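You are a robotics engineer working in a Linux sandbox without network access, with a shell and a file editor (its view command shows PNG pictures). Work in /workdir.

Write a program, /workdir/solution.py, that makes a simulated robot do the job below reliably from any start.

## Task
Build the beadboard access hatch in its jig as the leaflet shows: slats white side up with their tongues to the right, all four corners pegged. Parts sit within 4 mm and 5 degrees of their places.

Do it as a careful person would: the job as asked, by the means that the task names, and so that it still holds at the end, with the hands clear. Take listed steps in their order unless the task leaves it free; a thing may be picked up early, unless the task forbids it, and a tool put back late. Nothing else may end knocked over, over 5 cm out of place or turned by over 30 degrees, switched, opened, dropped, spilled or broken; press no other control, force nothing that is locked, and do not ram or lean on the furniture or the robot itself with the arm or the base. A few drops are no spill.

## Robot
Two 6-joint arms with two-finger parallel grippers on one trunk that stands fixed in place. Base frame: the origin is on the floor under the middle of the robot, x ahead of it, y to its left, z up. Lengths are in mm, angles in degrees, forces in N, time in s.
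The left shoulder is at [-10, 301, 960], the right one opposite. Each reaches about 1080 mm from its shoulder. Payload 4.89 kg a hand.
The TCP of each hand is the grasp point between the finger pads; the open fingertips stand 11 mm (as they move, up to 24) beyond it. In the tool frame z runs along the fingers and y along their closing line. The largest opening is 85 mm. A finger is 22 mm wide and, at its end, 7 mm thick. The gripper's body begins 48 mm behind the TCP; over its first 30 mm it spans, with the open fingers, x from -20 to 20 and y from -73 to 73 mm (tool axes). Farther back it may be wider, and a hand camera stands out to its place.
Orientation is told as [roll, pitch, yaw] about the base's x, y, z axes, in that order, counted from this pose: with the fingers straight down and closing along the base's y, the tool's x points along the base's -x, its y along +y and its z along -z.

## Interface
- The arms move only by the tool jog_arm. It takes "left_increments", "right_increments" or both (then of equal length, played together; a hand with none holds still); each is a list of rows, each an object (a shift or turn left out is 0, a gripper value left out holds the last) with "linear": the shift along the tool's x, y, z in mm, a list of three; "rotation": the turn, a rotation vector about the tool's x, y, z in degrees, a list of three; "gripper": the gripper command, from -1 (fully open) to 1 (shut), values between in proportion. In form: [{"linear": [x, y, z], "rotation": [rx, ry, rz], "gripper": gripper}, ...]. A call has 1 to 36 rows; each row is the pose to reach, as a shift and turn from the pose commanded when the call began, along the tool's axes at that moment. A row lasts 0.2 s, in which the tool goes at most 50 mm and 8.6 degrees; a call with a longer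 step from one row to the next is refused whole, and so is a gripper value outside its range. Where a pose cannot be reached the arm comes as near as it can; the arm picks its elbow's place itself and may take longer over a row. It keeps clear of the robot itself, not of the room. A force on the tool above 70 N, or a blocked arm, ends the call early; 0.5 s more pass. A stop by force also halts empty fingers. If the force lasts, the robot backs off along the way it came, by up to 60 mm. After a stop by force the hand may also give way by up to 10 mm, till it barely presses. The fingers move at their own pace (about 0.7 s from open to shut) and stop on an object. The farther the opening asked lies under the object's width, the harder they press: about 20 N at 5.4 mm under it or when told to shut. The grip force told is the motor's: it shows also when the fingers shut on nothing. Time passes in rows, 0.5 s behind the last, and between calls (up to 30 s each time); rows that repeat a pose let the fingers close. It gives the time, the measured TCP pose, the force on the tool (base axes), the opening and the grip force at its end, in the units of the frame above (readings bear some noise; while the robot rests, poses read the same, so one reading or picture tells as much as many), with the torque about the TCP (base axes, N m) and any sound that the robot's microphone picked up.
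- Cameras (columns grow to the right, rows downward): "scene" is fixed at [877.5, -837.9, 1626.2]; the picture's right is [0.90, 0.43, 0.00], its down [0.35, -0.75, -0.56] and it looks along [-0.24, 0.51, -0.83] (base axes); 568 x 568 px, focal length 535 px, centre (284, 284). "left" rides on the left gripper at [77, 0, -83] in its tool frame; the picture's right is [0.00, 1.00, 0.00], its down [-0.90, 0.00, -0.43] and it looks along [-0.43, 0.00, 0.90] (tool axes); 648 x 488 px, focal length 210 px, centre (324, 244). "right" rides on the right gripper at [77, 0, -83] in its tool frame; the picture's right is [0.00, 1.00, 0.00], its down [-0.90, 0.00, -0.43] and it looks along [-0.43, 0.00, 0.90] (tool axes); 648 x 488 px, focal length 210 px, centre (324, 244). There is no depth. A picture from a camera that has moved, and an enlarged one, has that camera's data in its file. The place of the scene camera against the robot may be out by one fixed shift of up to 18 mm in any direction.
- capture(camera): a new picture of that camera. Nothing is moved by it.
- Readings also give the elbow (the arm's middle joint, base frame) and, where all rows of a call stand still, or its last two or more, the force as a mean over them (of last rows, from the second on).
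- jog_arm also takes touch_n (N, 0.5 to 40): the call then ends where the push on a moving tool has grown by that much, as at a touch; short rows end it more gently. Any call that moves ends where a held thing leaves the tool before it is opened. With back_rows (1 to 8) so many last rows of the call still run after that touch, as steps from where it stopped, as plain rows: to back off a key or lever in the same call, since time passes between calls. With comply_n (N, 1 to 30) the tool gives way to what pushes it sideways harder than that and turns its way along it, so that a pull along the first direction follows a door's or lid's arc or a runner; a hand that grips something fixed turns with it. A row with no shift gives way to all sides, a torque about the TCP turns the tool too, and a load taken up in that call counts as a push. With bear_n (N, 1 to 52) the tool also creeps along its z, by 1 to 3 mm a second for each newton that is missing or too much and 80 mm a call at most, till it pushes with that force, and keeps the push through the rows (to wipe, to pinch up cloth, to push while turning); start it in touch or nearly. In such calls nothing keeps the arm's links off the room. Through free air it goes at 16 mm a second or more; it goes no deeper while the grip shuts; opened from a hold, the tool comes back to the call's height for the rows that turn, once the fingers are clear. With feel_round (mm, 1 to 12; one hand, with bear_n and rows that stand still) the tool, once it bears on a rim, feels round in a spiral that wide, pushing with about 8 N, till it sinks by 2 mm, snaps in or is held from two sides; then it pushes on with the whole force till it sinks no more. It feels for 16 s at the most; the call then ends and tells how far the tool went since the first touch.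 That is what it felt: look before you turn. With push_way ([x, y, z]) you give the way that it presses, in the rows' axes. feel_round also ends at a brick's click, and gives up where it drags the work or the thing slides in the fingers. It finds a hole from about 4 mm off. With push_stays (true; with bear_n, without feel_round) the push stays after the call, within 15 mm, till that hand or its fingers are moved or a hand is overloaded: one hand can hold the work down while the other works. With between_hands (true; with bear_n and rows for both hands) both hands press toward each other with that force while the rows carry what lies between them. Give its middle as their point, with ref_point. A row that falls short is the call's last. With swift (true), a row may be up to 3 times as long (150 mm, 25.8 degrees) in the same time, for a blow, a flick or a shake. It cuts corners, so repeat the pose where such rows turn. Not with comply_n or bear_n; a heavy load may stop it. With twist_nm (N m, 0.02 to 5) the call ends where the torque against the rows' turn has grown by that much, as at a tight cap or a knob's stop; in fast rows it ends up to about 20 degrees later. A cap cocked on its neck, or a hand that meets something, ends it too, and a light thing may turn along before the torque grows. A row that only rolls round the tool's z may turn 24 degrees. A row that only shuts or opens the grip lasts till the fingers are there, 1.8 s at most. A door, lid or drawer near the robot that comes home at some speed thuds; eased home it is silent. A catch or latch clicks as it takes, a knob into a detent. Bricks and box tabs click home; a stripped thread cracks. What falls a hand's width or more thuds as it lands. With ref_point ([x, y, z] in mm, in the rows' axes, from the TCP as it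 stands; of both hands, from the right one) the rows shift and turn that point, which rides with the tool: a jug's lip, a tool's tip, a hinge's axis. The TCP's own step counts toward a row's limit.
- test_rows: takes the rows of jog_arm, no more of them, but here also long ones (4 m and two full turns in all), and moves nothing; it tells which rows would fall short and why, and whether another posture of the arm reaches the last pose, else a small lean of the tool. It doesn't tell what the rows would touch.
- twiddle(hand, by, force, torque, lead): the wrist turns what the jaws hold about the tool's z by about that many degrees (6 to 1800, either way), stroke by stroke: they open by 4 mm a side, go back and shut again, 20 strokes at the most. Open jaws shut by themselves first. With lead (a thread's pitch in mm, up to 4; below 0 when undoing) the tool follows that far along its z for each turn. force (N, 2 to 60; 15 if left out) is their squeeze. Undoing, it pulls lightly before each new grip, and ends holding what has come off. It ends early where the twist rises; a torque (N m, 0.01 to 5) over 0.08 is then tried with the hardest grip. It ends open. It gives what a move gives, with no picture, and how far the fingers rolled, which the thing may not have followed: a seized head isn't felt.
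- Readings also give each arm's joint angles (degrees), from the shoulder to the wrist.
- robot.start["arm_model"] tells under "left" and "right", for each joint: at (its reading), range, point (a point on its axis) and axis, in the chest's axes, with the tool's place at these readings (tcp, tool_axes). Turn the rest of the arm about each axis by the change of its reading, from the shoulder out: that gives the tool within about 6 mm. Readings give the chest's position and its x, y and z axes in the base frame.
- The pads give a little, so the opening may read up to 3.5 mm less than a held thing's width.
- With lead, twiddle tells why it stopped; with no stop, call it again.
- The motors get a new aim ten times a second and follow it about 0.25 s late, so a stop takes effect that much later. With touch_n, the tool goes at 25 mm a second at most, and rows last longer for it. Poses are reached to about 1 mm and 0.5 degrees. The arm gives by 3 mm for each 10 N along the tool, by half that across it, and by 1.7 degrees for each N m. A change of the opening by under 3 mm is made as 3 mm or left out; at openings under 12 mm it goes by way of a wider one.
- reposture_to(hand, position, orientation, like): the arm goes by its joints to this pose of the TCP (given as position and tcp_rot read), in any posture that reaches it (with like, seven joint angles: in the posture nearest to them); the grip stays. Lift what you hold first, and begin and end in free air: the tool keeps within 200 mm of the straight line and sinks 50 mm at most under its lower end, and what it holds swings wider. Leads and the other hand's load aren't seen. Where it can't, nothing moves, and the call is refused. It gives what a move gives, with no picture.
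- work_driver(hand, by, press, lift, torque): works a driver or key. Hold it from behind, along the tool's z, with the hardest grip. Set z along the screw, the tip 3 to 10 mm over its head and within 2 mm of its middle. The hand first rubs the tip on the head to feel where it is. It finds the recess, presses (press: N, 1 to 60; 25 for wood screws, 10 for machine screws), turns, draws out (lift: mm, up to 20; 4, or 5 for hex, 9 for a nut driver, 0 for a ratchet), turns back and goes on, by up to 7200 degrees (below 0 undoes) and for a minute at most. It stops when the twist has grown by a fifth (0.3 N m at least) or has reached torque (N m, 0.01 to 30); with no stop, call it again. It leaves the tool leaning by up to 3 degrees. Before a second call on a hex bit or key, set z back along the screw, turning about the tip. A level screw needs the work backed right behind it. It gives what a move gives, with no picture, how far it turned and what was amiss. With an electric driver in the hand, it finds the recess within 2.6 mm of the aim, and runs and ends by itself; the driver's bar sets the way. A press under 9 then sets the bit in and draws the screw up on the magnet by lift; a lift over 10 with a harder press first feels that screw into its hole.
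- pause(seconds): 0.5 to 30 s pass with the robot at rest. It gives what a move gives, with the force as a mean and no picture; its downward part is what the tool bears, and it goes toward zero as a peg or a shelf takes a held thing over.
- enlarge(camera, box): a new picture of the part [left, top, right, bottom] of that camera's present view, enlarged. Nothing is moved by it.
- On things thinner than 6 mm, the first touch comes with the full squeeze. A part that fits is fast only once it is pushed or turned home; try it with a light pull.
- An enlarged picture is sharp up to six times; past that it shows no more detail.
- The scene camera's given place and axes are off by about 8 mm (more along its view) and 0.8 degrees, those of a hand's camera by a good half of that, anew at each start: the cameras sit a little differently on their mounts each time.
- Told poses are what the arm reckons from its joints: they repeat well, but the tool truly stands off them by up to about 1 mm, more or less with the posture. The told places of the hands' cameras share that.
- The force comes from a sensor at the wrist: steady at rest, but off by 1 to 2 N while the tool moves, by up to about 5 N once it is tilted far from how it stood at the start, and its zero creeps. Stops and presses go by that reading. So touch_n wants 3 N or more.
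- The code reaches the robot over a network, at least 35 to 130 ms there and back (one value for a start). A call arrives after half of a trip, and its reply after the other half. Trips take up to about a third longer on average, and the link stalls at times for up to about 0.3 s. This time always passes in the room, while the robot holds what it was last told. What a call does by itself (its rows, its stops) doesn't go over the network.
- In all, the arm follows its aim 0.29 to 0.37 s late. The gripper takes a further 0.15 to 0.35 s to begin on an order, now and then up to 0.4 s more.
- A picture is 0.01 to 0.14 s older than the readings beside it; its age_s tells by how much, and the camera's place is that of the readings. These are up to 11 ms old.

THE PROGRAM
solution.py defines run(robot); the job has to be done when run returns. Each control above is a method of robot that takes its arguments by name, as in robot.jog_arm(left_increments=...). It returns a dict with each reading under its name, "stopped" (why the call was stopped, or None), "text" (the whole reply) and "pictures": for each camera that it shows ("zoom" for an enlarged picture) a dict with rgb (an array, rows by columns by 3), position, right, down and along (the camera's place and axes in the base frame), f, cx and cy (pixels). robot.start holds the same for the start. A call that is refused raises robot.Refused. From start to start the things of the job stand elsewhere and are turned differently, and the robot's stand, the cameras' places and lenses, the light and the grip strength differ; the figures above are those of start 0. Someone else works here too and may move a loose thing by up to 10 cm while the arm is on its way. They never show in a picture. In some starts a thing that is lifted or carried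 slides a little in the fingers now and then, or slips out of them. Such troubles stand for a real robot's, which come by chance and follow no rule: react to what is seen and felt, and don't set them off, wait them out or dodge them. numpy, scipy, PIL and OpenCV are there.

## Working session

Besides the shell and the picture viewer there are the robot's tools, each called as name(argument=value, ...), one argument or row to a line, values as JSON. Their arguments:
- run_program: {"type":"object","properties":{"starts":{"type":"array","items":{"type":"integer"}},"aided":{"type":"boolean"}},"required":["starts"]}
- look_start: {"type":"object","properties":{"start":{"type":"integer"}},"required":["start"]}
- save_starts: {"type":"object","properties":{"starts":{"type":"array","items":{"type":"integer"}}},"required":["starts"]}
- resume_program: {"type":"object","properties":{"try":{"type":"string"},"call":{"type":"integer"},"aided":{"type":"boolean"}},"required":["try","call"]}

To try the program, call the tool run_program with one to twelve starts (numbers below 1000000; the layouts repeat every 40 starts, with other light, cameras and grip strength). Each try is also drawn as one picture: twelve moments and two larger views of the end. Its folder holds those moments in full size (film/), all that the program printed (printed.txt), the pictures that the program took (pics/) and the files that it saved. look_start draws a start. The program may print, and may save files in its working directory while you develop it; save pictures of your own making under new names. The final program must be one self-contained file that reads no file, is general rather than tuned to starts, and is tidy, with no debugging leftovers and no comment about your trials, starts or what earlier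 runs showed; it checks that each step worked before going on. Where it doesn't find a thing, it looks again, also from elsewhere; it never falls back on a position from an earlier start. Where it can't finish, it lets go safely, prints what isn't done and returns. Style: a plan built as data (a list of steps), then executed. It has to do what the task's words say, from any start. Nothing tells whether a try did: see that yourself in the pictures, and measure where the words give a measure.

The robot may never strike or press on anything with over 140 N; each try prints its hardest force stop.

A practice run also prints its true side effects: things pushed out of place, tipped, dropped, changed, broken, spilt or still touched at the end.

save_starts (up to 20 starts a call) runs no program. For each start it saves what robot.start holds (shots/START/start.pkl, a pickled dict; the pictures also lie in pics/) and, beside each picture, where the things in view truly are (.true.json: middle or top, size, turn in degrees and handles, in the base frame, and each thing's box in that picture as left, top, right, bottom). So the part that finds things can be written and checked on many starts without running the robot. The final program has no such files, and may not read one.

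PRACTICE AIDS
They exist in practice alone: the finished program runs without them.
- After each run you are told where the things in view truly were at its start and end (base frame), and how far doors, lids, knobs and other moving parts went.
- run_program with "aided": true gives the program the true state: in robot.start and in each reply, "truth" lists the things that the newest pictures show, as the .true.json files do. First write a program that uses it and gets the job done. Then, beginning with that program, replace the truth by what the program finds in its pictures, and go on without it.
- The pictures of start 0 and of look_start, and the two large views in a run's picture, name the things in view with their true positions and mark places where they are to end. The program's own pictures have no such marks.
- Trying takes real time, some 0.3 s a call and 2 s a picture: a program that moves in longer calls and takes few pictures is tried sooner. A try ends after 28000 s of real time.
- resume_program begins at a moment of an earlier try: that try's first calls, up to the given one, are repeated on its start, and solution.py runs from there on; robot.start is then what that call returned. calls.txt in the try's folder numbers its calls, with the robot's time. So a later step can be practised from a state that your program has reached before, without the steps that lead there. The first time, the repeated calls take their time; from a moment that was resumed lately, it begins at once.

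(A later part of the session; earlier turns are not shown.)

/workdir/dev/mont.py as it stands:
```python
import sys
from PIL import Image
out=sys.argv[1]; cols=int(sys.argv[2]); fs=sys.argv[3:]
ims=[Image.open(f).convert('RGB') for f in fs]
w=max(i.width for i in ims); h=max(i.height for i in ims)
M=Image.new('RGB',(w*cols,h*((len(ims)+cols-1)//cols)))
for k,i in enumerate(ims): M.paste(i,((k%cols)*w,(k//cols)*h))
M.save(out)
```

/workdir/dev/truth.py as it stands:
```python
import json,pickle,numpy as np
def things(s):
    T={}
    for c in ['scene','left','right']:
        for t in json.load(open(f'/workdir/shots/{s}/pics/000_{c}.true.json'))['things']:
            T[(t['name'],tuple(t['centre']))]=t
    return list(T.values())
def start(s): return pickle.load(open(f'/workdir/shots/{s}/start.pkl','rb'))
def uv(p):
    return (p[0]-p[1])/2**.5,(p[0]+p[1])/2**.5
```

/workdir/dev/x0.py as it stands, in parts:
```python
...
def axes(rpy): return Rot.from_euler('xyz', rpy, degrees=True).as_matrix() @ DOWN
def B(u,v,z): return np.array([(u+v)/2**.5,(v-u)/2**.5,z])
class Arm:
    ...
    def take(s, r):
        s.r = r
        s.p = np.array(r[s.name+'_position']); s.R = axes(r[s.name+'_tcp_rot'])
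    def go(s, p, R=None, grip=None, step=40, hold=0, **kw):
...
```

```bash
cd /workdir; cat >> dev/x0.py <<'EOF'
def RZ(yaw,tilt=0): return Rot.from_euler('z',yaw,degrees=True).as_matrix()@axes([0,tilt,0])
def project(p,P):
    q=np.asarray(P)-p['position']; z=q@p['along']
    return np.array([p['cx']+p['f']*(q@p['right'])/z, p['cy']+p['f']*(q@p['down'])/z]), z
CAMP=np.array([77.,0,-83]); CAMA=np.array([-0.4305,0,0.9026])
def aim(target,yaw,tilt,dist,up=12):
    R=RZ(yaw,tilt); a=np.radians(25.5-up); d=R@np.array([-np.sin(a),0,np.cos(a)])
    return np.asarray(target)-d*dist-R@CAMP, R
EOF
cat dev/x0.py > solution.py; cat >> solution.py <<'EOF'
def run(robot):
    L, Rr = Arm(robot,'left'), Arm(robot,'right')
    r = L.go([300, 520, 1150])
    log=[]
    def shot(name,T,half):
        c = robot.capture(camera='right')['pictures']['right']
        log.append(dict(name=name+'_full',pic=c,p=Rr.p,R=Rr.R))
        for k,t in enumerate(T):
            (u,v),z=project(c,t); h=half*210/z
            r = robot.enlarge(camera='right', box=[int(u-h),int(v-h*.75),int(u+h),int(v+h*.75)])
            log.append(dict(name=f'{name}_{k}',pic=r['pictures']['zoom'], p=Rr.p, R=Rr.R))
            print(name,k,r['text'],r['pictures']['zoom']['rgb'].shape)
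        r=robot.pause(seconds=0.5); print('  rest',r['right_position'],Rr.p, r['right_tcp_rot'], c['position']-Rr.R@CAMP-Rr.p)
    def view(name,T,yaw,tilt,dist,half,up=12):
        p,R=aim(np.mean(T,0),yaw,tilt,dist,up)
        Rr.go([*Rr.cp[:2],930]); 
        y0=np.degrees(np.arctan2(-Rr.cR[1,0],-Rr.cR[0,0]))
        if abs(yaw-y0)>150: Rr.go([*Rr.cp[:2],930], RZ((yaw+y0)/2))
        Rr.go([*p[:2],930],R); Rr.go(p,R,hold=3); shot(name,T,half)
    view('stile_end',[B(440,311,752),B(465,222,752)],135,-30,190,40,-5)
    view('rail_end',[B(400,410,752),B(400,478,752)],135,-30,190,40,-5)
    view('rail_side',[B(380,407,752)],100,-25,190,50,-5)
    view('rail_top',[B(380,407,764),B(380,480,764)],45,15,150,50)
    view('stile_top',[B(410,311,764)],45,15,150,50)
    view('slat_end',[B(902,265,755),B(902,342,755)],-45,-30,180,35,-5)
    view('slat_top',[B(930,265,760)],-45,5,150,45)
    view('peg',[B(808,260,757)],-45,-30,180,25,-5)
    view('jig_end',[B(715,300,755),B(715,360,755)],135,-30,190,40,-5)
    pickle.dump(log, open('log.pkl','wb'))
EOF
```

```text
(no output)
```

run_program(
  starts=[1],
)

```text
start 1: the program ran to its end; ended at 69 s after 61 calls; force stops 0; side effects: none; picture: runs/005_start1/film.png
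truly, at the start (base frame, mm): grooved stile middle [413.0, -89.0, 752.0], turned 41.0 degrees; tenoned rail middle [496.0, 63.0, 752.0], turned -36.0 degrees; grooved stile middle [453.0, -13.0, 752.0], turned 45.0 degrees; tenoned rail middle [569.0, 130.0, 752.0], turned 125.0 degrees; beadboard slat middle [877.0, -502.0, 755.0], turned 45.0 degrees; button peg middle [595.0, -293.0, 757.0], turned -94.0 degrees; beadboard slat middle [931.0, -447.0, 755.0], turned 45.0 degrees; button peg middle [645.0, -246.0, 757.0], turned -109.0 degrees; beadboard slat middle [986.0, -393.0, 755.0], turned 45.0 degrees; button peg middle [637.0, -333.0, 757.0], turned -9.0 degrees; beadboard slat middle [1063.0, -314.0, 755.0], turned 46.0 degrees; button peg middle [755.0, -387.0, 757.0], turned 144.0 degrees; leaflet middle [844.0, 113.0, 873.0], turned -41.0 degrees
truly, at the end (base frame, mm): grooved stile middle [413.0, -89.0, 752.0], turned 41.0 degrees; tenoned rail middle [496.0, 63.0, 752.0], turned -36.0 degrees; grooved stile middle [453.0, -13.0, 752.0], turned 45.0 degrees; tenoned rail middle [569.0, 130.0, 752.0], turned 125.0 degrees; beadboard slat middle [877.0, -502.0, 755.0], turned 45.0 degrees; button peg middle [595.0, -293.0, 757.0], turned -94.0 degrees; beadboard slat middle [931.0, -447.0, 755.0], turned 45.0 degrees; button peg middle [645.0, -246.0, 757.0], turned -109.0 degrees; beadboard slat middle [986.0, -393.0, 755.0], turned 45.0 degrees; button peg middle [637.0, -333.0, 757.0], turned -9.0 degrees; beadboard slat middle [1063.0, -314.0, 755.0], turned 46.0 degrees; button peg middle [755.0, -387.0, 757.0], turned 144.0 degrees; leaflet middle [844.0, 113.0, 873.0], turned -41.0 degrees; finished sample shelf middle [1209.0, -261.0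, 792.0], turned 135.0 degrees
 0.12 -0.12  0.1 ] F [0.8, -0.4, 1.8] gap 85.1 [-1.6, 45.1, 0.0, 90.3, 158.2, 110.0, 39.3] None t 44.5
slat_end 0 7.90 times; it has an f, cx and cy of its own (488, 648, 3)
slat_end 1 7.90 times; it has an f, cx and cy of its own (488, 648, 3)
  rest [818.0, -389.2, 810.5] [ 818.  -389.2  810.4] [0.2, -30.0, -45.0] [0.90229604 0.40743566 0.1203294 ]
go [ 818.1 -388.9  930. ] err [-0.94 -0.38  0.6 ] [ 0.12 -0.12  0.1 ] F [1.3, -0.2, 1.0] gap 85.1 [-1.6, 34.9, 0.0, 87.1, 144.8, 109.9, 39.3] None t 47.1
go [ 878.4 -503.7  930. ] err [-0.54  0.47  0.8 ] [-0.   -0.28  0.08] F [0.5, 0.5, 0.8] gap 85.1 [-15.9, 52.5, 0.0, 43.3, 91.6, 87.5, 28.8] None t 48.9
go [ 878.4 -503.7  819. ] err [-0.84 -0.33  0.44] [ 0.07 -0.07  0.09] F [0.3, 0.1, 0.1] gap 85.1 [-16.0, 56.9, 0.0, 51.6, 104.1, 87.5, 28.8] None t 50.8
slat_top 0 5.02 times; it has an f, cx and cy of its own (488, 648, 3)
  rest [877.6, -504.0, 819.5] [ 877.6 -504.   819.4] [0.1, 5.0, -44.9] [ 0.91280161  0.26354234 -0.1950262 ]
go [ 878.4 -503.7  930. ] err [-0.74 -0.23  0.2 ] [-0.   -0.14  0.09] F [0.7, 0.3, -0.2] gap 85.1 [-16.0, 52.6, 0.0, 43.1, 91.5, 87.5, 28.8] None t 53.3
go [ 720.9 -353.2  930. ] err [-0.81  0.51  0.2 ] [-0.01 -0.13 -0.05] F [1.4, -0.7, 1.6] gap 85.1 [1.9, 24.8, 0.0, 103.5, 150.0, 111.5, 42.8] None t 55.3
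go [ 720.9 -353.2  812.3] err [-0.91 -0.29  0.54] [-0.07 -0.07  0.  ] F [1.2, -0.2, 2.0] gap 85.1 [1.8, 36.6, 0.0, 107.0, 165.3, 111.4, 42.7] None t 57.3
peg 0 10.99 times; it has an f, cx and cy of its own (488, 648, 3)
  rest [720.0, -353.5, 813.0] [ 720.  -353.5  812.8] [0.0, -30.1, -45.1] [ 1.13868797  0.26131203 -0.19124115]
go [ 720.9 -353.2  930. ] err [-1.11  0.11  0.  ] [ 0.06 -0.06 -0.05] F [1.2, -0.6, 1.2] gap 85.1 [1.8, 24.8, 0.0, 103.5, 149.9, 111.4, 42.7] None t 59.8
go [ 720.9 -353.2  930. ] err [-0.71  0.11  0.3 ] [ 0.21 -0.07  0.2 ] F [0.5, -0.3, 0.1] gap 85.1 [-6.0, 27.2, 0.0, 87.8, 115.1, 89.7, -51.2] None t 62.9
go [ 779.4 -312.7  930. ] err [-1.06 -0.33  0.3 ] [ 0.25 -0.11  0.05] F [-0.6, 1.8, -1.5] gap 85.1 [-8.1, 47.8, 0.0, 51.6, 74.7, 72.3, -147.2] None t 66.0
go [ 779.4 -312.7  815.2] err [-0.26 -0.03  0.22] [-0.06  0.06  0.05] F [-0.8, 1.0, -0.5] gap 85.1 [-8.0, 53.1, 0.0, 59.0, 87.4, 72.6, -146.9] None t 68.0
jig_end 0 7.36 times; it has an f, cx and cy of its own (488, 648, 3)
jig_end 1 7.28 times; it has an f, cx and cy of its own (488, 648, 3)
  rest [779.1, -312.7, 815.4] [ 779.1 -312.7  815.4] [0.1, -30.0, 135.0] [ 0.60000264  0.39513119 -0.07999903]
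```

```bash
cd /workdir; python3 -c "
import pickle
from PIL import Image
L=pickle.load(open('runs/005_start1/log.pkl','rb'))
for l in L: Image.fromarray(l['pic']['rgb']).save(f\"/tmp/z_{l['name']}.png\")
"; cd /tmp; python3 /workdir/dev/mont.py /tmp/m0.png 3 z_stile_end_0.png z_rail_end_0.png z_rail_end_1.png z_rail_side_0.png z_rail_top_0.png z_stile_top_0.png;  python3 /workdir/dev/mont.py /tmp/m1.png 3 z_slat_end_0.png z_slat_top_0.png z_peg_0.png z_jig_end_0.png z_jig_end_1.png z_rail_top_1.png; grep rest /workdir/runs/005_start1/printed.txt
```

```text
  rest [548.9, -172.3, 812.5] [ 548.8 -172.3  812.4] [-0.1, -30.2, 135.0] [ 1.22294423  0.38192193 -0.10216341]
  rest [637.1, -9.4, 812.3] [637.1  -9.4 812.2] [-0.1, -30.2, 135.0] [ 0.62294423  0.58192193 -0.20216341]
  rest [565.0, -31.9, 817.4] [565.  -31.9 817.3] [-0.3, -25.0, 100.3] [ 0.97792823  0.45038349 -0.18090902]
  rest [621.8, 85.5, 814.4] [621.8  85.5 814.4] [0.0, 14.8, 45.2] [ 1.21712322  0.37996069 -0.21566462]
  rest [549.4, -29.7, 814.2] [549.4 -29.7 814.2] [0.0, 14.8, 45.2] [ 0.91712322  0.27996069 -0.21566462]
  rest [818.0, -389.2, 810.5] [ 818.  -389.2  810.4] [0.2, -30.0, -45.0] [0.90229604 0.40743566 0.1203294 ]
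  rest [877.6, -504.0, 819.5] [ 877.6 -504.   819.4] [0.1, 5.0, -44.9] [ 0.91280161  0.26354234 -0.1950262 ]
  rest [720.0, -353.5, 813.0] [ 720.  -353.5  812.8] [0.0, -30.1, -45.1] [ 1.13868797  0.26131203 -0.19124115]
  rest [779.1, -312.7, 815.4] [ 779.1 -312.7  815.4] [0.1, -30.0, 135.0] [ 0.60000264  0.39513119 -0.07999903]
```

View /tmp/m0.png

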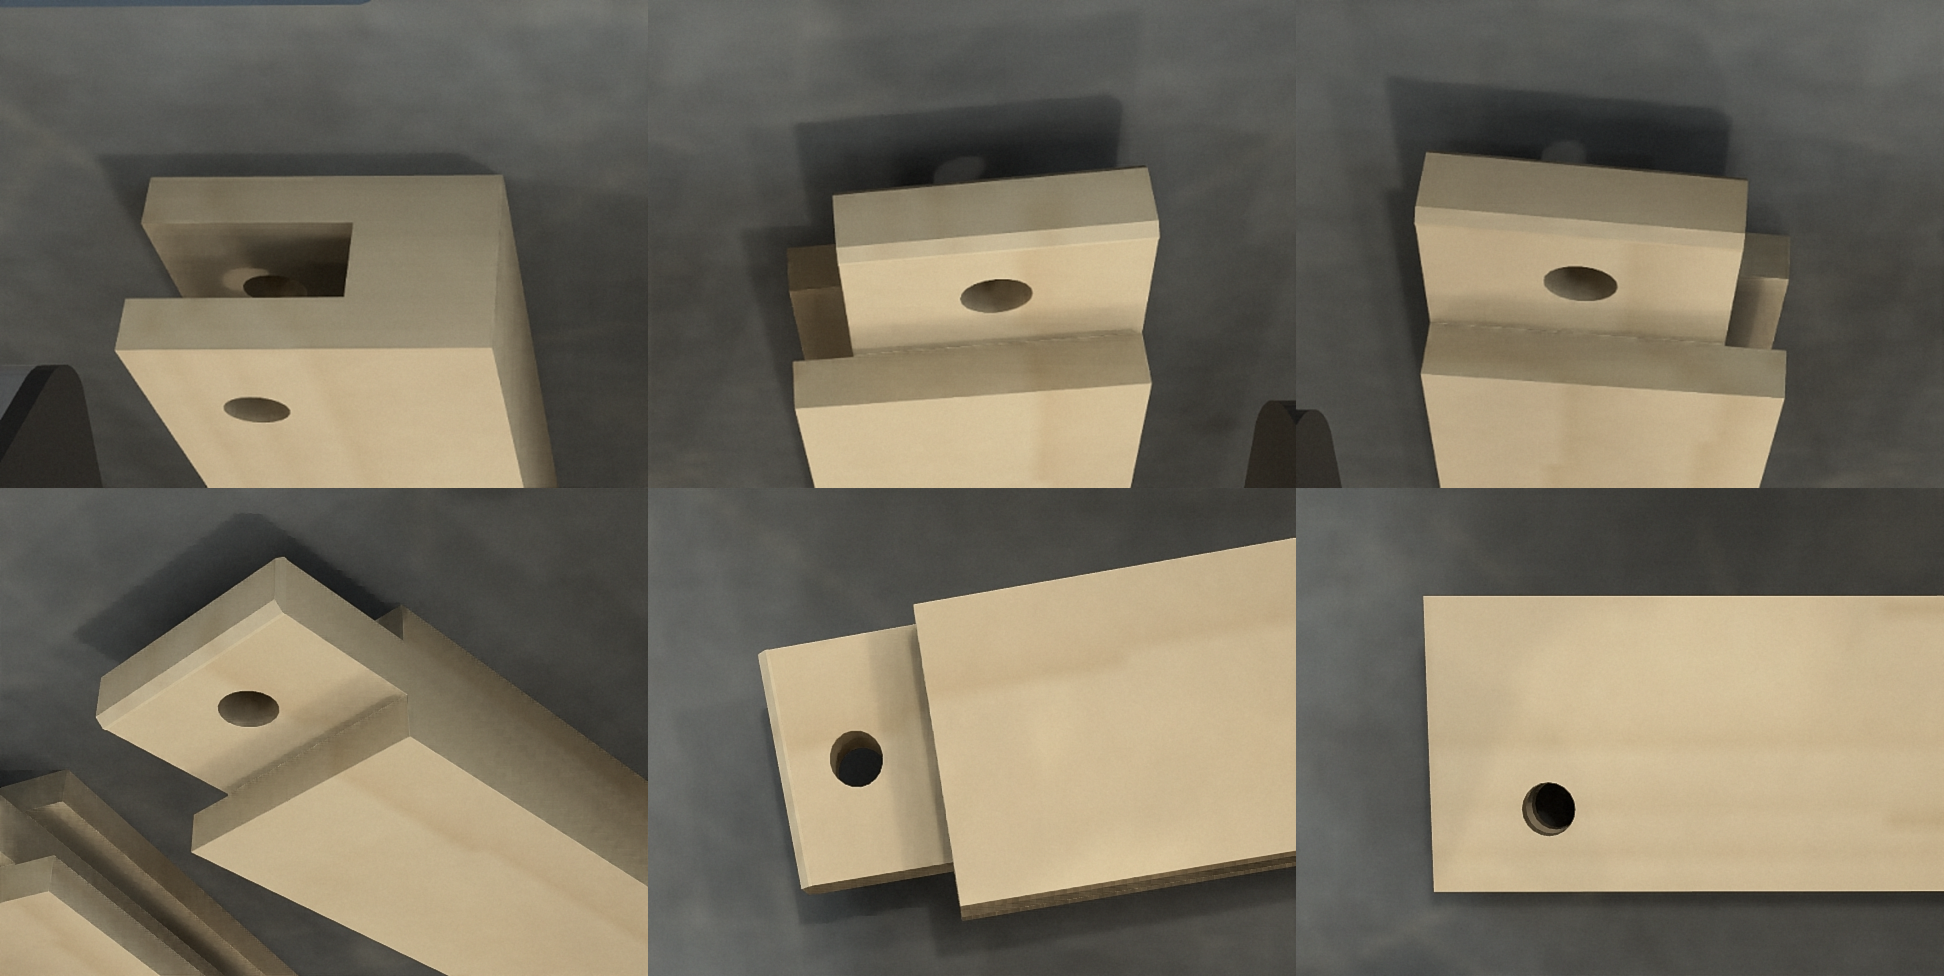

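View /tmp/m1.png

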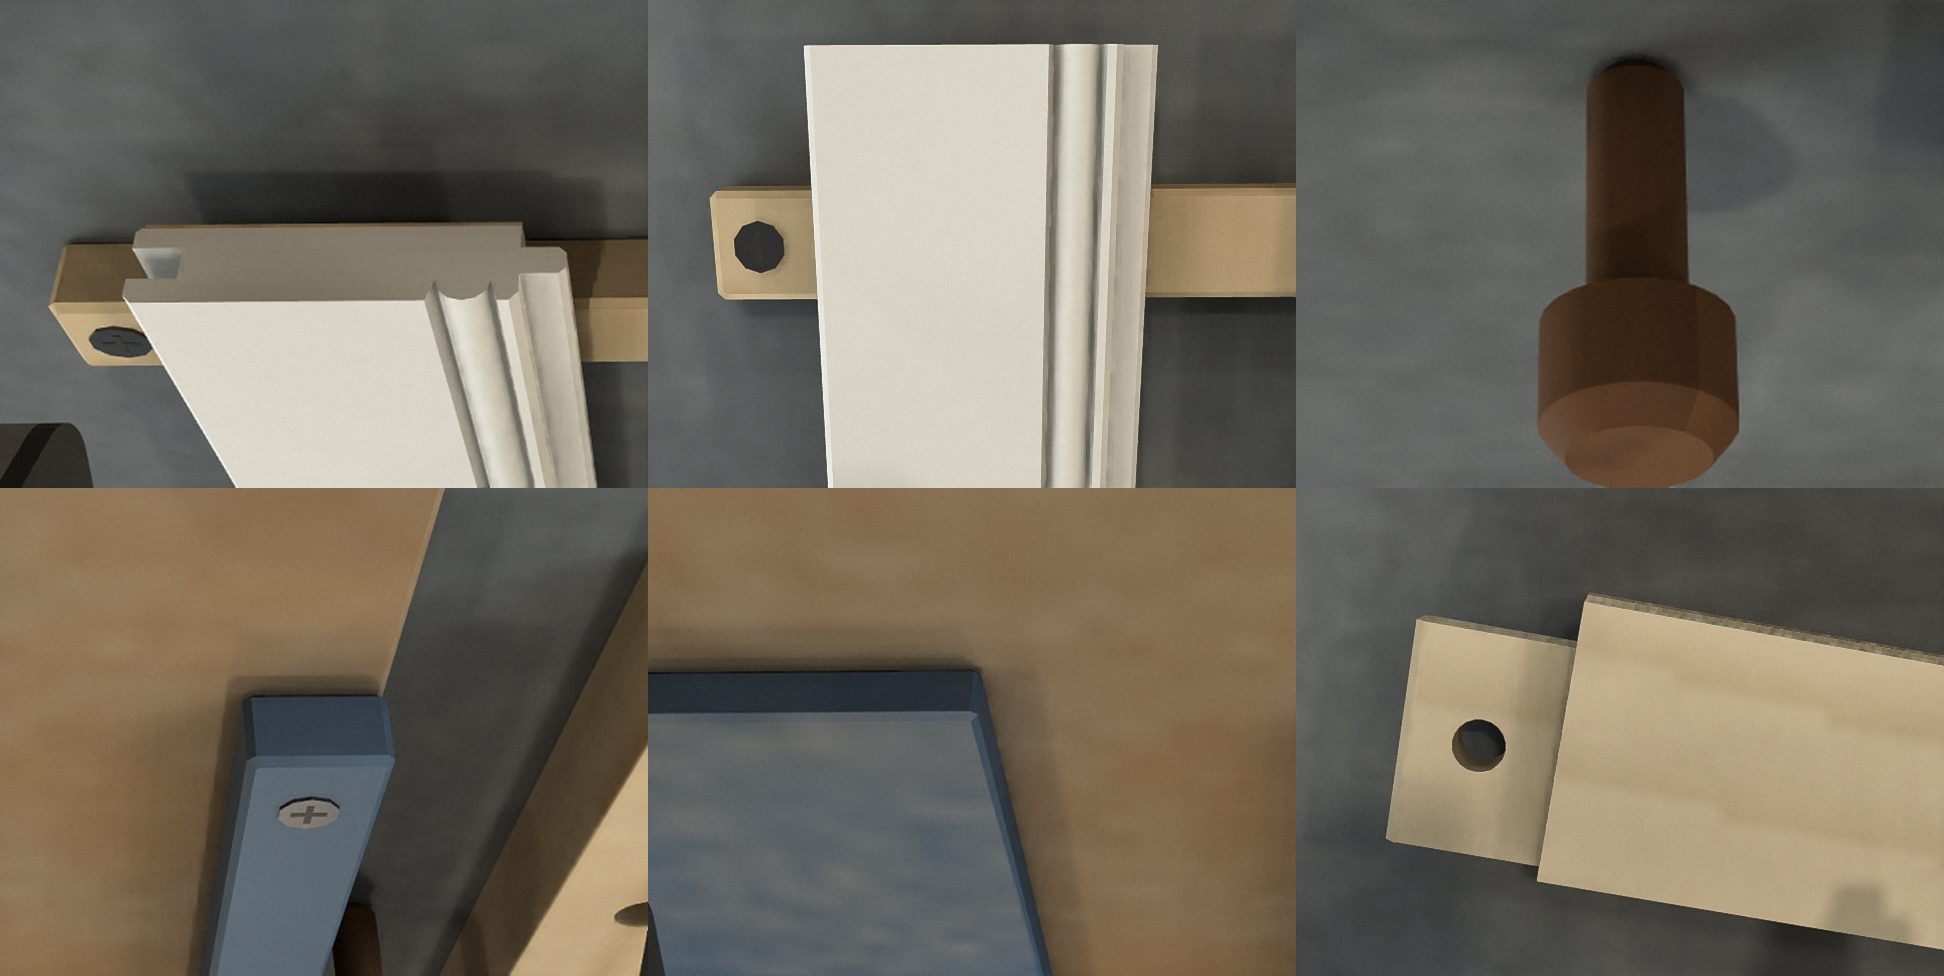

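```bash
cd /workdir; cat > dev/meas.py <<'EOF'
import pickle, numpy as np, cv2
from scipy.spatial.transform import Rotation as Rot
np.set_printoptions(precision=2,suppress=True)
L={l['name']:l['pic'] for l in pickle.load(open('runs/005_start1/log.pkl','rb'))}
x=np.load('/tmp/cam1.npy')
Q=np.array([[1,-1,0],[1,1,0],[0,0,2**.5]])/2**.5
def cam(p):
    R=np.array([p['right'],p['down'],p['along']]).T
    return Q@(p['position']+R@x[:3]), Q@R@Rot.from_rotvec(np.radians(x[3:])).as_matrix()
def ray(n,uv):
    p=L[n]; c,R=cam(p); return c,R@np.array([(uv[0]-p['cx'])/p['f'],(uv[1]-p['cy'])/p['f'],1])
def bz(n,uv,z):
    c,d=ray(n,uv); return c+d*(z-c[2])/d[2]
def face(n,a,b,z,pts,label):
    A,Bp=bz(n,a,z),bz(n,b,z); e=(Bp-A)/np.linalg.norm(Bp-A); N=np.cross(e,[0,0,1])
    print(label,A,Bp,np.linalg.norm(Bp-A).round(2))
    for uv in pts:
        c,d=ray(n,uv); P=c+d*((A-c)@N)/(d@N); print('   ',uv,((P-A)@e).round(2),(P[2]-740).round(2))
face('stile_end_0',(116,350),(492,348),764,[(151,178),(502,175),(141,223),(352,223),(344,296),(125,299)],'stile')
face('rail_end_0',(148,408),(503,383),764,[(145,362),(205,356),(494,331),(140,248),(142,291),(189,286)],'rail shoulder')
face('rail_end_1',(126,373),(488,398),764,[(134,321),(429,346),(490,351),(493,237),(492,279)],'rail shoulder2')
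face('slat_end_0',(129,302),(424,301),760,[(123,295),(127,279),(177,278),(181,249),(137,247),(132,235),(145,225),(522,222),(524,248),(560,247),(567,253),(567,266),(560,273),(521,274),(519,291),(510,300),(497,300),(490,283),(434,283)],'slat')
def top(n,z,pts):
    print(n,[bz(n,p,z)[:2].round(2).tolist() for p in pts])
def rel(n,a,b,z,pts):
    A,Bp=bz(n,a,z),bz(n,b,z); e=(Bp-A)/np.linalg.norm(Bp-A); N=np.cross(e,[0,0,1])
    print(n,'len',np.linalg.norm(Bp-A).round(2))
    for uv,zz in pts:
        P=bz(n,uv,zz)-A; print('   ',uv,(P@e).round(2),(P@N).round(2))
rel('rail_top_0',(266,116),(312,417),764,[((111,167),756),((154,400),756),((269,136),757),((303,374),757),((182,271),757),((235,271),757),((208,243),757),((208,299),757)])
rel('rail_top_1',(242,392),(290,113),764,[((91,349),756),((121,132),756),((156,257),757),((210,257),757),((183,231),757),((183,284),757)])
rel('stile_top_0',(128,108),(138,403),764,[((226,321),764),((279,321),764),((253,294),764),((253,348),764)])
rel('slat_top_0',(162,45),(400,44),760,[((156,46),759),((510,45),756),((470,44),759)])
# peg
c,d=ray('peg_0',(340,75)); P=c+d*(740-c[2])/d[2]; print('peg foot',P)
for uv in [(291,100),(388,100),(290,270),(392,270),(243,325),(439,325),(242,418),(443,418),(269,458),(417,458)]:
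    c,d=ray('peg_0',uv); print(uv,c+d*(807.5-c[0])/d[0])
face('jig_end_0',(256,280),(379,277),761.2,[(244,275),(394,270),(243,212),(385,210),(252,208),(379,207)],'fence end')
for uv in [(330,183),(329,224),(322,233),(100,184),(100,224),(100,234)]:
    print(uv,[bz('jig_end_1',uv,z)[:2] for z in (750,756)])
EOF
python3 dev/meas.py
```

```text
stile [440.76 334.7  764.  ] [440.86 289.77 764.  ] 44.93
    (151, 178) -0.11 0.28
    (502, 175) 44.74 0.13
    (141, 223) -0.19 6.8
    (352, 223) 26.32 6.97
    (344, 296) 26.46 17.05
    (125, 299) -0.2 17.29
rail shoulder [383.13 431.46 764.  ] [390.21 387.47 764.  ] 44.56
    (145, 362) -0.12 17.51
    (205, 356) 7.76 17.29
    (494, 331) 44.65 16.81
    (140, 248) -0.1 0.37
    (142, 291) -0.09 7.03
    (189, 286) 6.27 6.84
rail shoulder2 [394.18 502.66 764.  ] [386.26 458.66 764.  ] 44.7
    (134, 321) -0.2 16.91
    (429, 346) 36.82 17.36
    (490, 351) 44.72 17.44
    (493, 237) 44.52 0.45
    (492, 279) 44.61 6.89
slat [900.91 244.32 760.  ] [901.11 275.54 760.  ] 31.22
    (123, 295) -0.79 19.16
    (127, 279) -0.73 17.23
    (177, 278) 4.58 17.13
    (181, 249) 4.41 13.56
    (137, 247) -0.39 13.3
    (132, 235) -1.21 11.79
    (145, 225) -0.02 10.54
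    (522, 222) 41.11 10.3
    (524, 248) 41.5 13.57
    (560, 247) 45.39 13.46
    (567, 253) 46.18 14.21
    (567, 266) 46.24 15.82
    (560, 273) 45.52 16.67
    (521, 274) 41.34 16.78
    (519, 291) 41.23 18.84
    (510, 300) 40.34 19.92
    (497, 300) 38.96 19.91
    (490, 283) 38.08 17.86
    (434, 283) 32.1 17.84
rail_top_0 len 44.72
    (111, 167) 0.35 26.0
    (154, 400) 37.02 25.94
    (269, 136) 0.12 -0.02
    (303, 374) 36.89 0.37
    (182, 271) 17.9 17.42
    (235, 271) 19.23 8.83
    (208, 243) 14.33 12.45
    (208, 299) 22.81 13.98
rail_top_1 len 45.01
    (91, 349) -0.0 -26.1
    (121, 132) 36.65 -26.23
    (156, 257) 17.65 -17.61
    (210, 257) 19.19 -8.98
    (183, 231) 22.68 -13.94
    (183, 284) 13.96 -12.61
stile_top_0 len 44.93
    (226, 321) 31.91 -14.28
    (279, 321) 31.89 -22.61
    (253, 294) 27.71 -18.57
    (253, 348) 36.13 -18.47
slat_top_0 len 31.18
    (156, 46) -0.94 0.09
    (510, 45) 46.28 0.06
    (470, 44) 40.49 0.0
peg foot [806.06 261.22 740.  ]
(291, 100) [807.5  257.21 741.46]
(388, 100) [807.5  265.14 741.52]
(290, 270) [807.5  257.2  757.32]
(392, 270) [807.5  265.13 757.38]
(243, 325) [807.5  253.62 762.11]
(439, 325) [807.5  268.63 762.21]
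(242, 418) [807.5  253.67 769.92]
(443, 418) [807.5  268.68 770.02]
(269, 458) [807.5  255.71 773.18]
(417, 458) [807.5  266.65 773.25]
fence end [720.94 309.63 761.2 ] [721.49 295.25 761.2 ] 14.39
    (244, 275) -1.36 20.5
    (394, 270) 16.25 20.32
    (243, 212) -0.91 11.86
    (385, 210) 16.16 12.09
    (252, 208) 0.21 11.33
    (379, 207) 15.49 11.65
(330, 183) [array([725.15, 358.83]), array([734.68, 357.12])]
(329, 224) [array([715.48, 360.2 ]), array([725.6, 358.4])]
(322, 233) [array([713.25, 361.37]), array([723.51, 359.51])]
(100, 184) [array([725.22, 386.54]), array([734.75, 383.14])]
(100, 224) [array([715.8 , 388.91]), array([725.91, 385.37])]
(100, 234) [array([713.32, 389.54]), array([723.58, 385.95])]
```

```bash
cd /workdir
cat dev/x0.py > solution.py; cat >> solution.py <<'EOF'
def run(robot):
    L, Rr = Arm(robot,'left'), Arm(robot,'right')
    r = L.go([300, 520, 1150])
    log=[]
    def shot(name):
        c = robot.capture(camera='right')['pictures']['right']
        log.append(dict(name=name,pic=c,p=Rr.p,R=Rr.R,gap=Rr.r['right_finger_gap']))
    R=RZ(45)
    Rr.go(B(640,420,900),R)
    for w in [85,65,55,47,30,15,0]:
        g=1-2*w/85
        Rr.go(B(640,420,790),R,grip=g,hold=5)
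        shot(f'f{w}')
        r=Rr.go(B(640,420,760),R,touch_n=4,step=2)
        print(r['text'] if w==85 else '')
        r=robot.pause(seconds=0.6); Rr.take(r); print('TOUCH',w,r['right_position'],r['right_wrist_force'],r['right_finger_gap'])
        Rr.cp=Rr.p.copy()
        r=Rr.go(Rr.cp-[0,0,1.5],R,hold=3)
        r=Rr.go(Rr.cp-[0,0,1.5],R,hold=3)
    Rr.go(B(640,420,790),R,grip=-1,hold=5)
    Rr.go(B(640,420,900),R)
    # base and fence heights
    Rr.go(B(770,420,800),R,grip=1,hold=4); Rr.go(B(770,420,760),R,touch_n=4,step=2); r=robot.pause(seconds=0.6); Rr.take(r); print('BASE',r['right_position'],r['right_wrist_force'])
    Rr.go(B(770,420,830),R); Rr.go(B(514,420,830),R); Rr.go(B(514,420,800),R); Rr.go(B(514,420,770),R,touch_n=4,step=2); r=robot.pause(seconds=0.6); Rr.take(r); print('FENCE',r['right_position'],r['right_wrist_force'])
    Rr.go(B(514,420,830),R); Rr.go(B(850,420,830),R); Rr.go(B(850,420,780),R); Rr.go(B(850,420,750),R,touch_n=4,step=2); r=robot.pause(seconds=0.6); Rr.take(r); print('BENCH',r['right_position'],r['right_wrist_force'])
    Rr.go(B(850,420,880),R)
    R=RZ(131)
    Rr.go(B(355,229,880),R,grip=1-2*60/85)
    Rr.go(B(355,229,830),R,hold=3); shot('hover')
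    Rr.go(B(355,229,776),R,touch_n=5,step=5)
    Rr.go(B(355,229,776),R,grip=1,hold=5); shot('grip'); print(Rr.r['text'])
    Rr.go(B(355,229,850),R,hold=2); shot('lift')
    Rr.go(B(450,229,900),RZ(160),hold=2)
    c=robot.enlarge(camera='scene',box=[100,50,400,350])
    Rr.go(B(500,300,900),RZ(45),hold=2)
    c=robot.capture(camera='scene')['pictures']['scene']; (u,v),z=project(c,B(500,300,880))
    c=robot.enlarge(camera='scene',box=[int(u-70),int(v-70),int(u+70),int(v+70)]); log.append(dict(name='groove',pic=c['pictures']['zoom'],p=Rr.p,R=Rr.R))
    pickle.dump(log, open('log.pkl','wb'))
EOF
```

```text
(no output)
```

run_program(
  starts=[1],
  aided=true,
)

```text
start 1: the program ran to its end; ended at 112 s after 73 calls; force stops 0; side effects: bp stile1 is still touched; picture: runs/006_start1/film.png
truly, at the start (base frame, mm): grooved stile middle [413.0, -89.0, 752.0], turned 41.0 degrees; tenoned rail middle [496.0, 63.0, 752.0], turned -36.0 degrees; grooved stile middle [453.0, -13.0, 752.0], turned 45.0 degrees; tenoned rail middle [569.0, 130.0, 752.0], turned 125.0 degrees; beadboard slat middle [877.0, -502.0, 755.0], turned 45.0 degrees; button peg middle [595.0, -293.0, 757.0], turned -94.0 degrees; beadboard slat middle [931.0, -447.0, 755.0], turned 45.0 degrees; button peg middle [645.0, -246.0, 757.0], turned -109.0 degrees; beadboard slat middle [986.0, -393.0, 755.0], turned 45.0 degrees; button peg middle [637.0, -333.0, 757.0], turned -9.0 degrees; beadboard slat middle [1063.0, -314.0, 755.0], turned 46.0 degrees; button peg middle [755.0, -387.0, 757.0], turned 144.0 degrees; leaflet middle [844.0, 113.0, 873.0], turned -41.0 degrees
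truly, at the end (base frame, mm): grooved stile middle [566.0, -141.0, 876.0], turned -45.0 degrees; tenoned rail middle [496.0, 63.0, 752.0], turned -36.0 degrees; grooved stile middle [453.0, -13.0, 752.0], turned 45.0 degrees; tenoned rail middle [569.0, 130.0, 752.0], turned 125.0 degrees; beadboard slat middle [877.0, -502.0, 755.0], turned 45.0 degrees; button peg middle [595.0, -293.0, 757.0], turned -94.0 degrees; beadboard slat middle [931.0, -447.0, 755.0], turned 45.0 degrees; button peg middle [645.0, -246.0, 757.0], turned -109.0 degrees; beadboard slat middle [986.0, -393.0, 755.0], turned 45.0 degrees; button peg middle [637.0, -333.0, 757.0], turned -9.0 degrees; beadboard slat middle [1063.0, -314.0, 755.0], turned 46.0 degrees; button peg middle [755.0, -387.0, 757.0], turned 144.0 degrees; leaflet middle [844.0, 113.0, 873.0], turned -41.0 degrees
  0.14 -0.  ] F [-0.1, 0.2, 0.9] gap 0.0 [-1.3, 60.9, 0.0, 50.6, 111.5, 90.0, -46.3] None t 87.8
go [ 898.  -304.1  750. ] err [ 0.47 -0.14 14.1 ] [ 0.07  0.07 -0.  ] F [0.7, -0.1, 1.1] gap 0.0 [-1.3, 62.0, 0.0, 51.0, 112.9, 90.0, -46.3] stopped in row 11 (right hand): the force on the tool changed by as much as was asked; the commanded pose now lies on the row's line, as far along as the tool got t 90.5
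BENCH [898.5, -304.2, 764.1] [0.4, 0.1, 0.7]
go [ 898.  -304.1  880. ] err [ 0.07 -0.14 -0.7 ] [ 0.07  0.07 -0.  ] F [0.7, 0.1, -0.2] gap 0.0 [-1.2, 55.8, 0.0, 45.7, 101.4, 90.0, -46.3] None t 93.0
go [413.  -89.1 880. ] err [-0.65  0.3   0.1 ] [-0.08 -0.07 -0.2 ] F [0.6, -0.1, 0.0] gap 60.1 [27.2, 9.3, 0.0, 121.7, 131.1, 90.1, -103.6] None t 96.5
go [413.  -89.1 830. ] err [ 0.05  0.1  -0.1 ] [-0.21  0.09 -0.1 ] F [0.0, 0.2, 0.2] gap 60.1 [27.2, 15.2, 0.0, 124.3, 139.3, 90.1, -103.7] None t 98.3
go [413.  -89.1 776. ] err [0.05 0.1  0.8 ] [-0.21  0.09 -0.1 ] F [-0.4, -0.3, 1.1] gap 60.1 [27.2, 22.3, 0.0, 126.2, 148.3, 90.1, -103.7] None t 101.3
go [413.  -89.1 776. ] err [0.15 0.3  0.  ] [-0.21  0.09 -0.1 ] F [0.2, -0.2, 0.7] gap 44.9 [27.2, 22.4, 0.0, 126.2, 148.4, 90.1, -103.7] None t 103.6
t: 103.6
left_position: [299.9, 519.8, 1150.2]
left_tcp_rot: [0.0, 0.0, 0.0]
left_wrist_force: [0.3, 0.6, 0.7]
left_mean force: [0.17, 0.68, 0.53]
left_moment: [-0.09, 0.05, 0.03]
left_finger_gap: 85.1
left_finger_force: 0.0
left_joint angles: [-53.6, -37.3, 0.0, 113.4, 76.1, 90.0, -53.6]
left_elbow: [-87.2, 208.1, 1298.1]
right_position: [413.1, -88.8, 776.0]
right_tcp_rot: [0.2, 0.1, 130.9]
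right_wrist_force: [0.2, -0.2, 0.7]
right_mean force: [0.22, -0.48, 0.74]
right_moment: [-0.1, 0.02, -0.01]
right_finger_gap: 44.9
right_finger_force: 28.5
right_joint angles: [27.2, 22.4, 0.0, 126.2, 148.4, 90.1, -103.7]
right_elbow: [200.9, -339.8, 1352.9]
right joints allow a turn about the tool's z of: [270.0, -70.0]
chest position: [0.1, -0.1, 960.0]
chest axes: [[1.0, 0.0, 0.0], [0.0, 1.0, 0.0], [0.0, 0.0, 1.0]]
go [413.  -89.1 850. ] err [-0.15  0.3   0.  ] [-0.21  0.09 -0.2 ] F [0.7, 0.0, -1.5] gap 44.9 [27.2, 12.7, 0.0, 123.3, 135.8, 90.1, -103.7] None t 105.2
go [ 480.1 -156.3  900. ] err [-0.03  0.07  0.  ] [-0.13 -0.06  0.1 ] F [-0.3, 0.4, -0.7] gap 44.9 [16.5, 8.9, 0.0, 118.4, 127.4, 90.1, -143.6] None t 107.2
go [ 565.7 -141.4  900. ] err [-0.19  0.12 -0.4 ] [-0.    0.14  0.2 ] F [-0.2, -0.4, -0.5] gap 44.9 [15.4, 18.9, 0.0, 105.3, 124.0, 89.9, -29.8] None t 111.4
```

```bash
cd /workdir; grep -E -A2 "^(TOUCH|BASE|FENCE|BENCH)" runs/006_start1/printed.txt | cut -c1-110; python3 -c "
import pickle
from PIL import Image
L=pickle.load(open('runs/006_start1/log.pkl','rb'))
for l in L: Image.fromarray(l['pic']['rgb']).save(f\"/tmp/z_{l['name']}.png\")
"; cd /tmp; python3 /workdir/dev/mont.py /tmp/m0.png 3 z_f47.png z_f15.png z_f0.png z_hover.png z_lift.png z_groove.png
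```

```text
TOUCH 85 [749.8, -155.5, 770.1] [0.3, 0.3, 0.8] 85.1
go [ 749.8 -155.5  768.6] err [0.1 0.  1.3] [0. 0. 0.] F [0.3, -0.1, 3.3] gap 85.1 [10.5, 47.4, 0.0, 79.5, 127
go [ 749.8 -155.5  767.1] err [0.  0.  2.8] [ 0.07 -0.07 -0.  ] F [2.1, 1.1, 6.8] gap 85.5 [10.5, 47.4, 0.0, 7
--
TOUCH 65 [749.0, -156.1, 776.8] [0.4, 0.2, 0.6] 65.3
go [ 749.  -156.1  775.3] err [0.1 0.  1.5] [ 0.07 -0.07 -0.  ] F [0.8, -0.1, 2.8] gap 65.7 [10.5, 46.8, 0.0, 
go [ 749.  -156.1  773.8] err [ 0.1 -0.1  2.9] [ 0.07 -0.07 -0.  ] F [-0.2, -0.4, 6.9] gap 65.7 [10.5, 46.8, 0
--
TOUCH 55 [749.3, -155.0, 779.2] [0.3, -0.1, 1.1] 55.4
go [ 749.3 -155.   777.7] err [0.  0.  1.5] [ 0.07 -0.07 -0.  ] F [0.3, 0.3, 3.6] gap 55.4 [10.5, 46.7, 0.0, 7
go [ 749.3 -155.   776.2] err [ 0.1 -0.1  2.9] [ 0.07 -0.07 -0.  ] F [-0.4, -0.5, 7.7] gap 56.1 [10.5, 46.7, 0
--
TOUCH 47 [749.3, -155.2, 780.6] [0.2, -0.3, 1.2] 47.5
go [ 749.3 -155.2  779.1] err [0.1 0.  1.5] [ 0.07 -0.07 -0.  ] F [0.4, -0.5, 3.3] gap 47.5 [10.5, 46.5, 0.0, 
go [ 749.3 -155.2  777.6] err [ 0.1 -0.1  3. ] [ 0.07 -0.07 -0.  ] F [-0.8, -1.0, 7.5] gap 47.5 [10.5, 46.6, 0
--
TOUCH 30 [749.9, -156.3, 782.6] [0.2, 0.0, 0.2] 30.4
go [ 749.9 -156.3  781.1] err [0.  0.  1.4] [ 0.07 -0.07 -0.  ] F [0.0, 0.2, 2.9] gap 30.4 [10.4, 46.4, 0.0, 7
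go [ 749.9 -156.3  779.6] err [0.  0.  2.9] [ 0.07 -0.07 -0.  ] F [-1.3, -0.9, 7.2] gap 30.4 [10.4, 46.4, 0.0,
--
TOUCH 15 [749.6, -155.7, 783.4] [0.5, -0.1, 0.6] 14.5
go [ 749.6 -155.7  781.9] err [0.1 0.  1.5] [ 0.07 -0.07 -0.  ] F [0.5, -0.2, 3.4] gap 14.5 [10.5, 46.3, 0.0, 
go [ 749.6 -155.7  780.4] err [0.1 0.  3. ] [ 0.07 -0.07 -0.  ] F [-0.8, -0.6, 7.9] gap 14.5 [10.5, 46.3, 0.0,
--
TOUCH 0 [749.7, -155.5, 783.0] [0.9, -0.4, 0.2] 0.0
go [ 749.7 -155.5  781.5] err [0.  0.  1.4] [ 0.07 -0.07 -0.  ] F [0.0, -0.4, 3.0] gap 0.0 [10.5, 46.3, 0.0, 7
go [ 749.7 -155.5  780. ] err [0.  0.  2.9] [ 0.07 -0.07 -0.  ] F [-0.9, -0.7, 7.1] gap 0.0 [10.5, 46.4, 0.0, 
--
BASE [841.3, -246.8, 776.0] [0.3, 0.3, 0.3]
go [ 841.5 -247.5  830. ] err [-0.66 -0.61  0.  ] [ 0.07  0.07 -0.  ] F [0.2, 0.3, -0.1] gap 0.0 [2.7, 50.8, 0
go [660.4 -66.5 830. ] err [-0.04 -0.13 -0.2 ] [0. 0. 0.] F [0.8, -0.3, 0.1] gap 0.0 [19.4, 38.0, 0.0, 86.7, 1
--
FENCE [660.1, -66.9, 786.1] [0.4, -0.1, 0.6]
go [660.4 -66.5 830. ] err [ 0.16 -0.23  0.1 ] [ 0.07  0.07 -0.  ] F [0.6, 0.2, 0.1] gap 0.0 [19.4, 38.0, 0.0,
go [ 898.  -304.1  830. ] err [-0.03 -0.14  0.1 ] [ 0.07  0.21 -0.  ] F [-0.2, 0.0, 0.2] gap 0.0 [-1.3, 58.0, 
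--
BENCH [898.5, -304.2, 764.1] [0.4, 0.1, 0.7]
go [ 898.  -304.1  880. ] err [ 0.07 -0.14 -0.7 ] [ 0.07  0.07 -0.  ] F [0.7, 0.1, -0.2] gap 0.0 [-1.2, 55.8, 
go [413.  -89.1 880. ] err [-0.65  0.3   0.1 ] [-0.08 -0.07 -0.2 ] F [0.6, -0.1, 0.0] gap 60.1 [27.2, 9.3, 0.0
```

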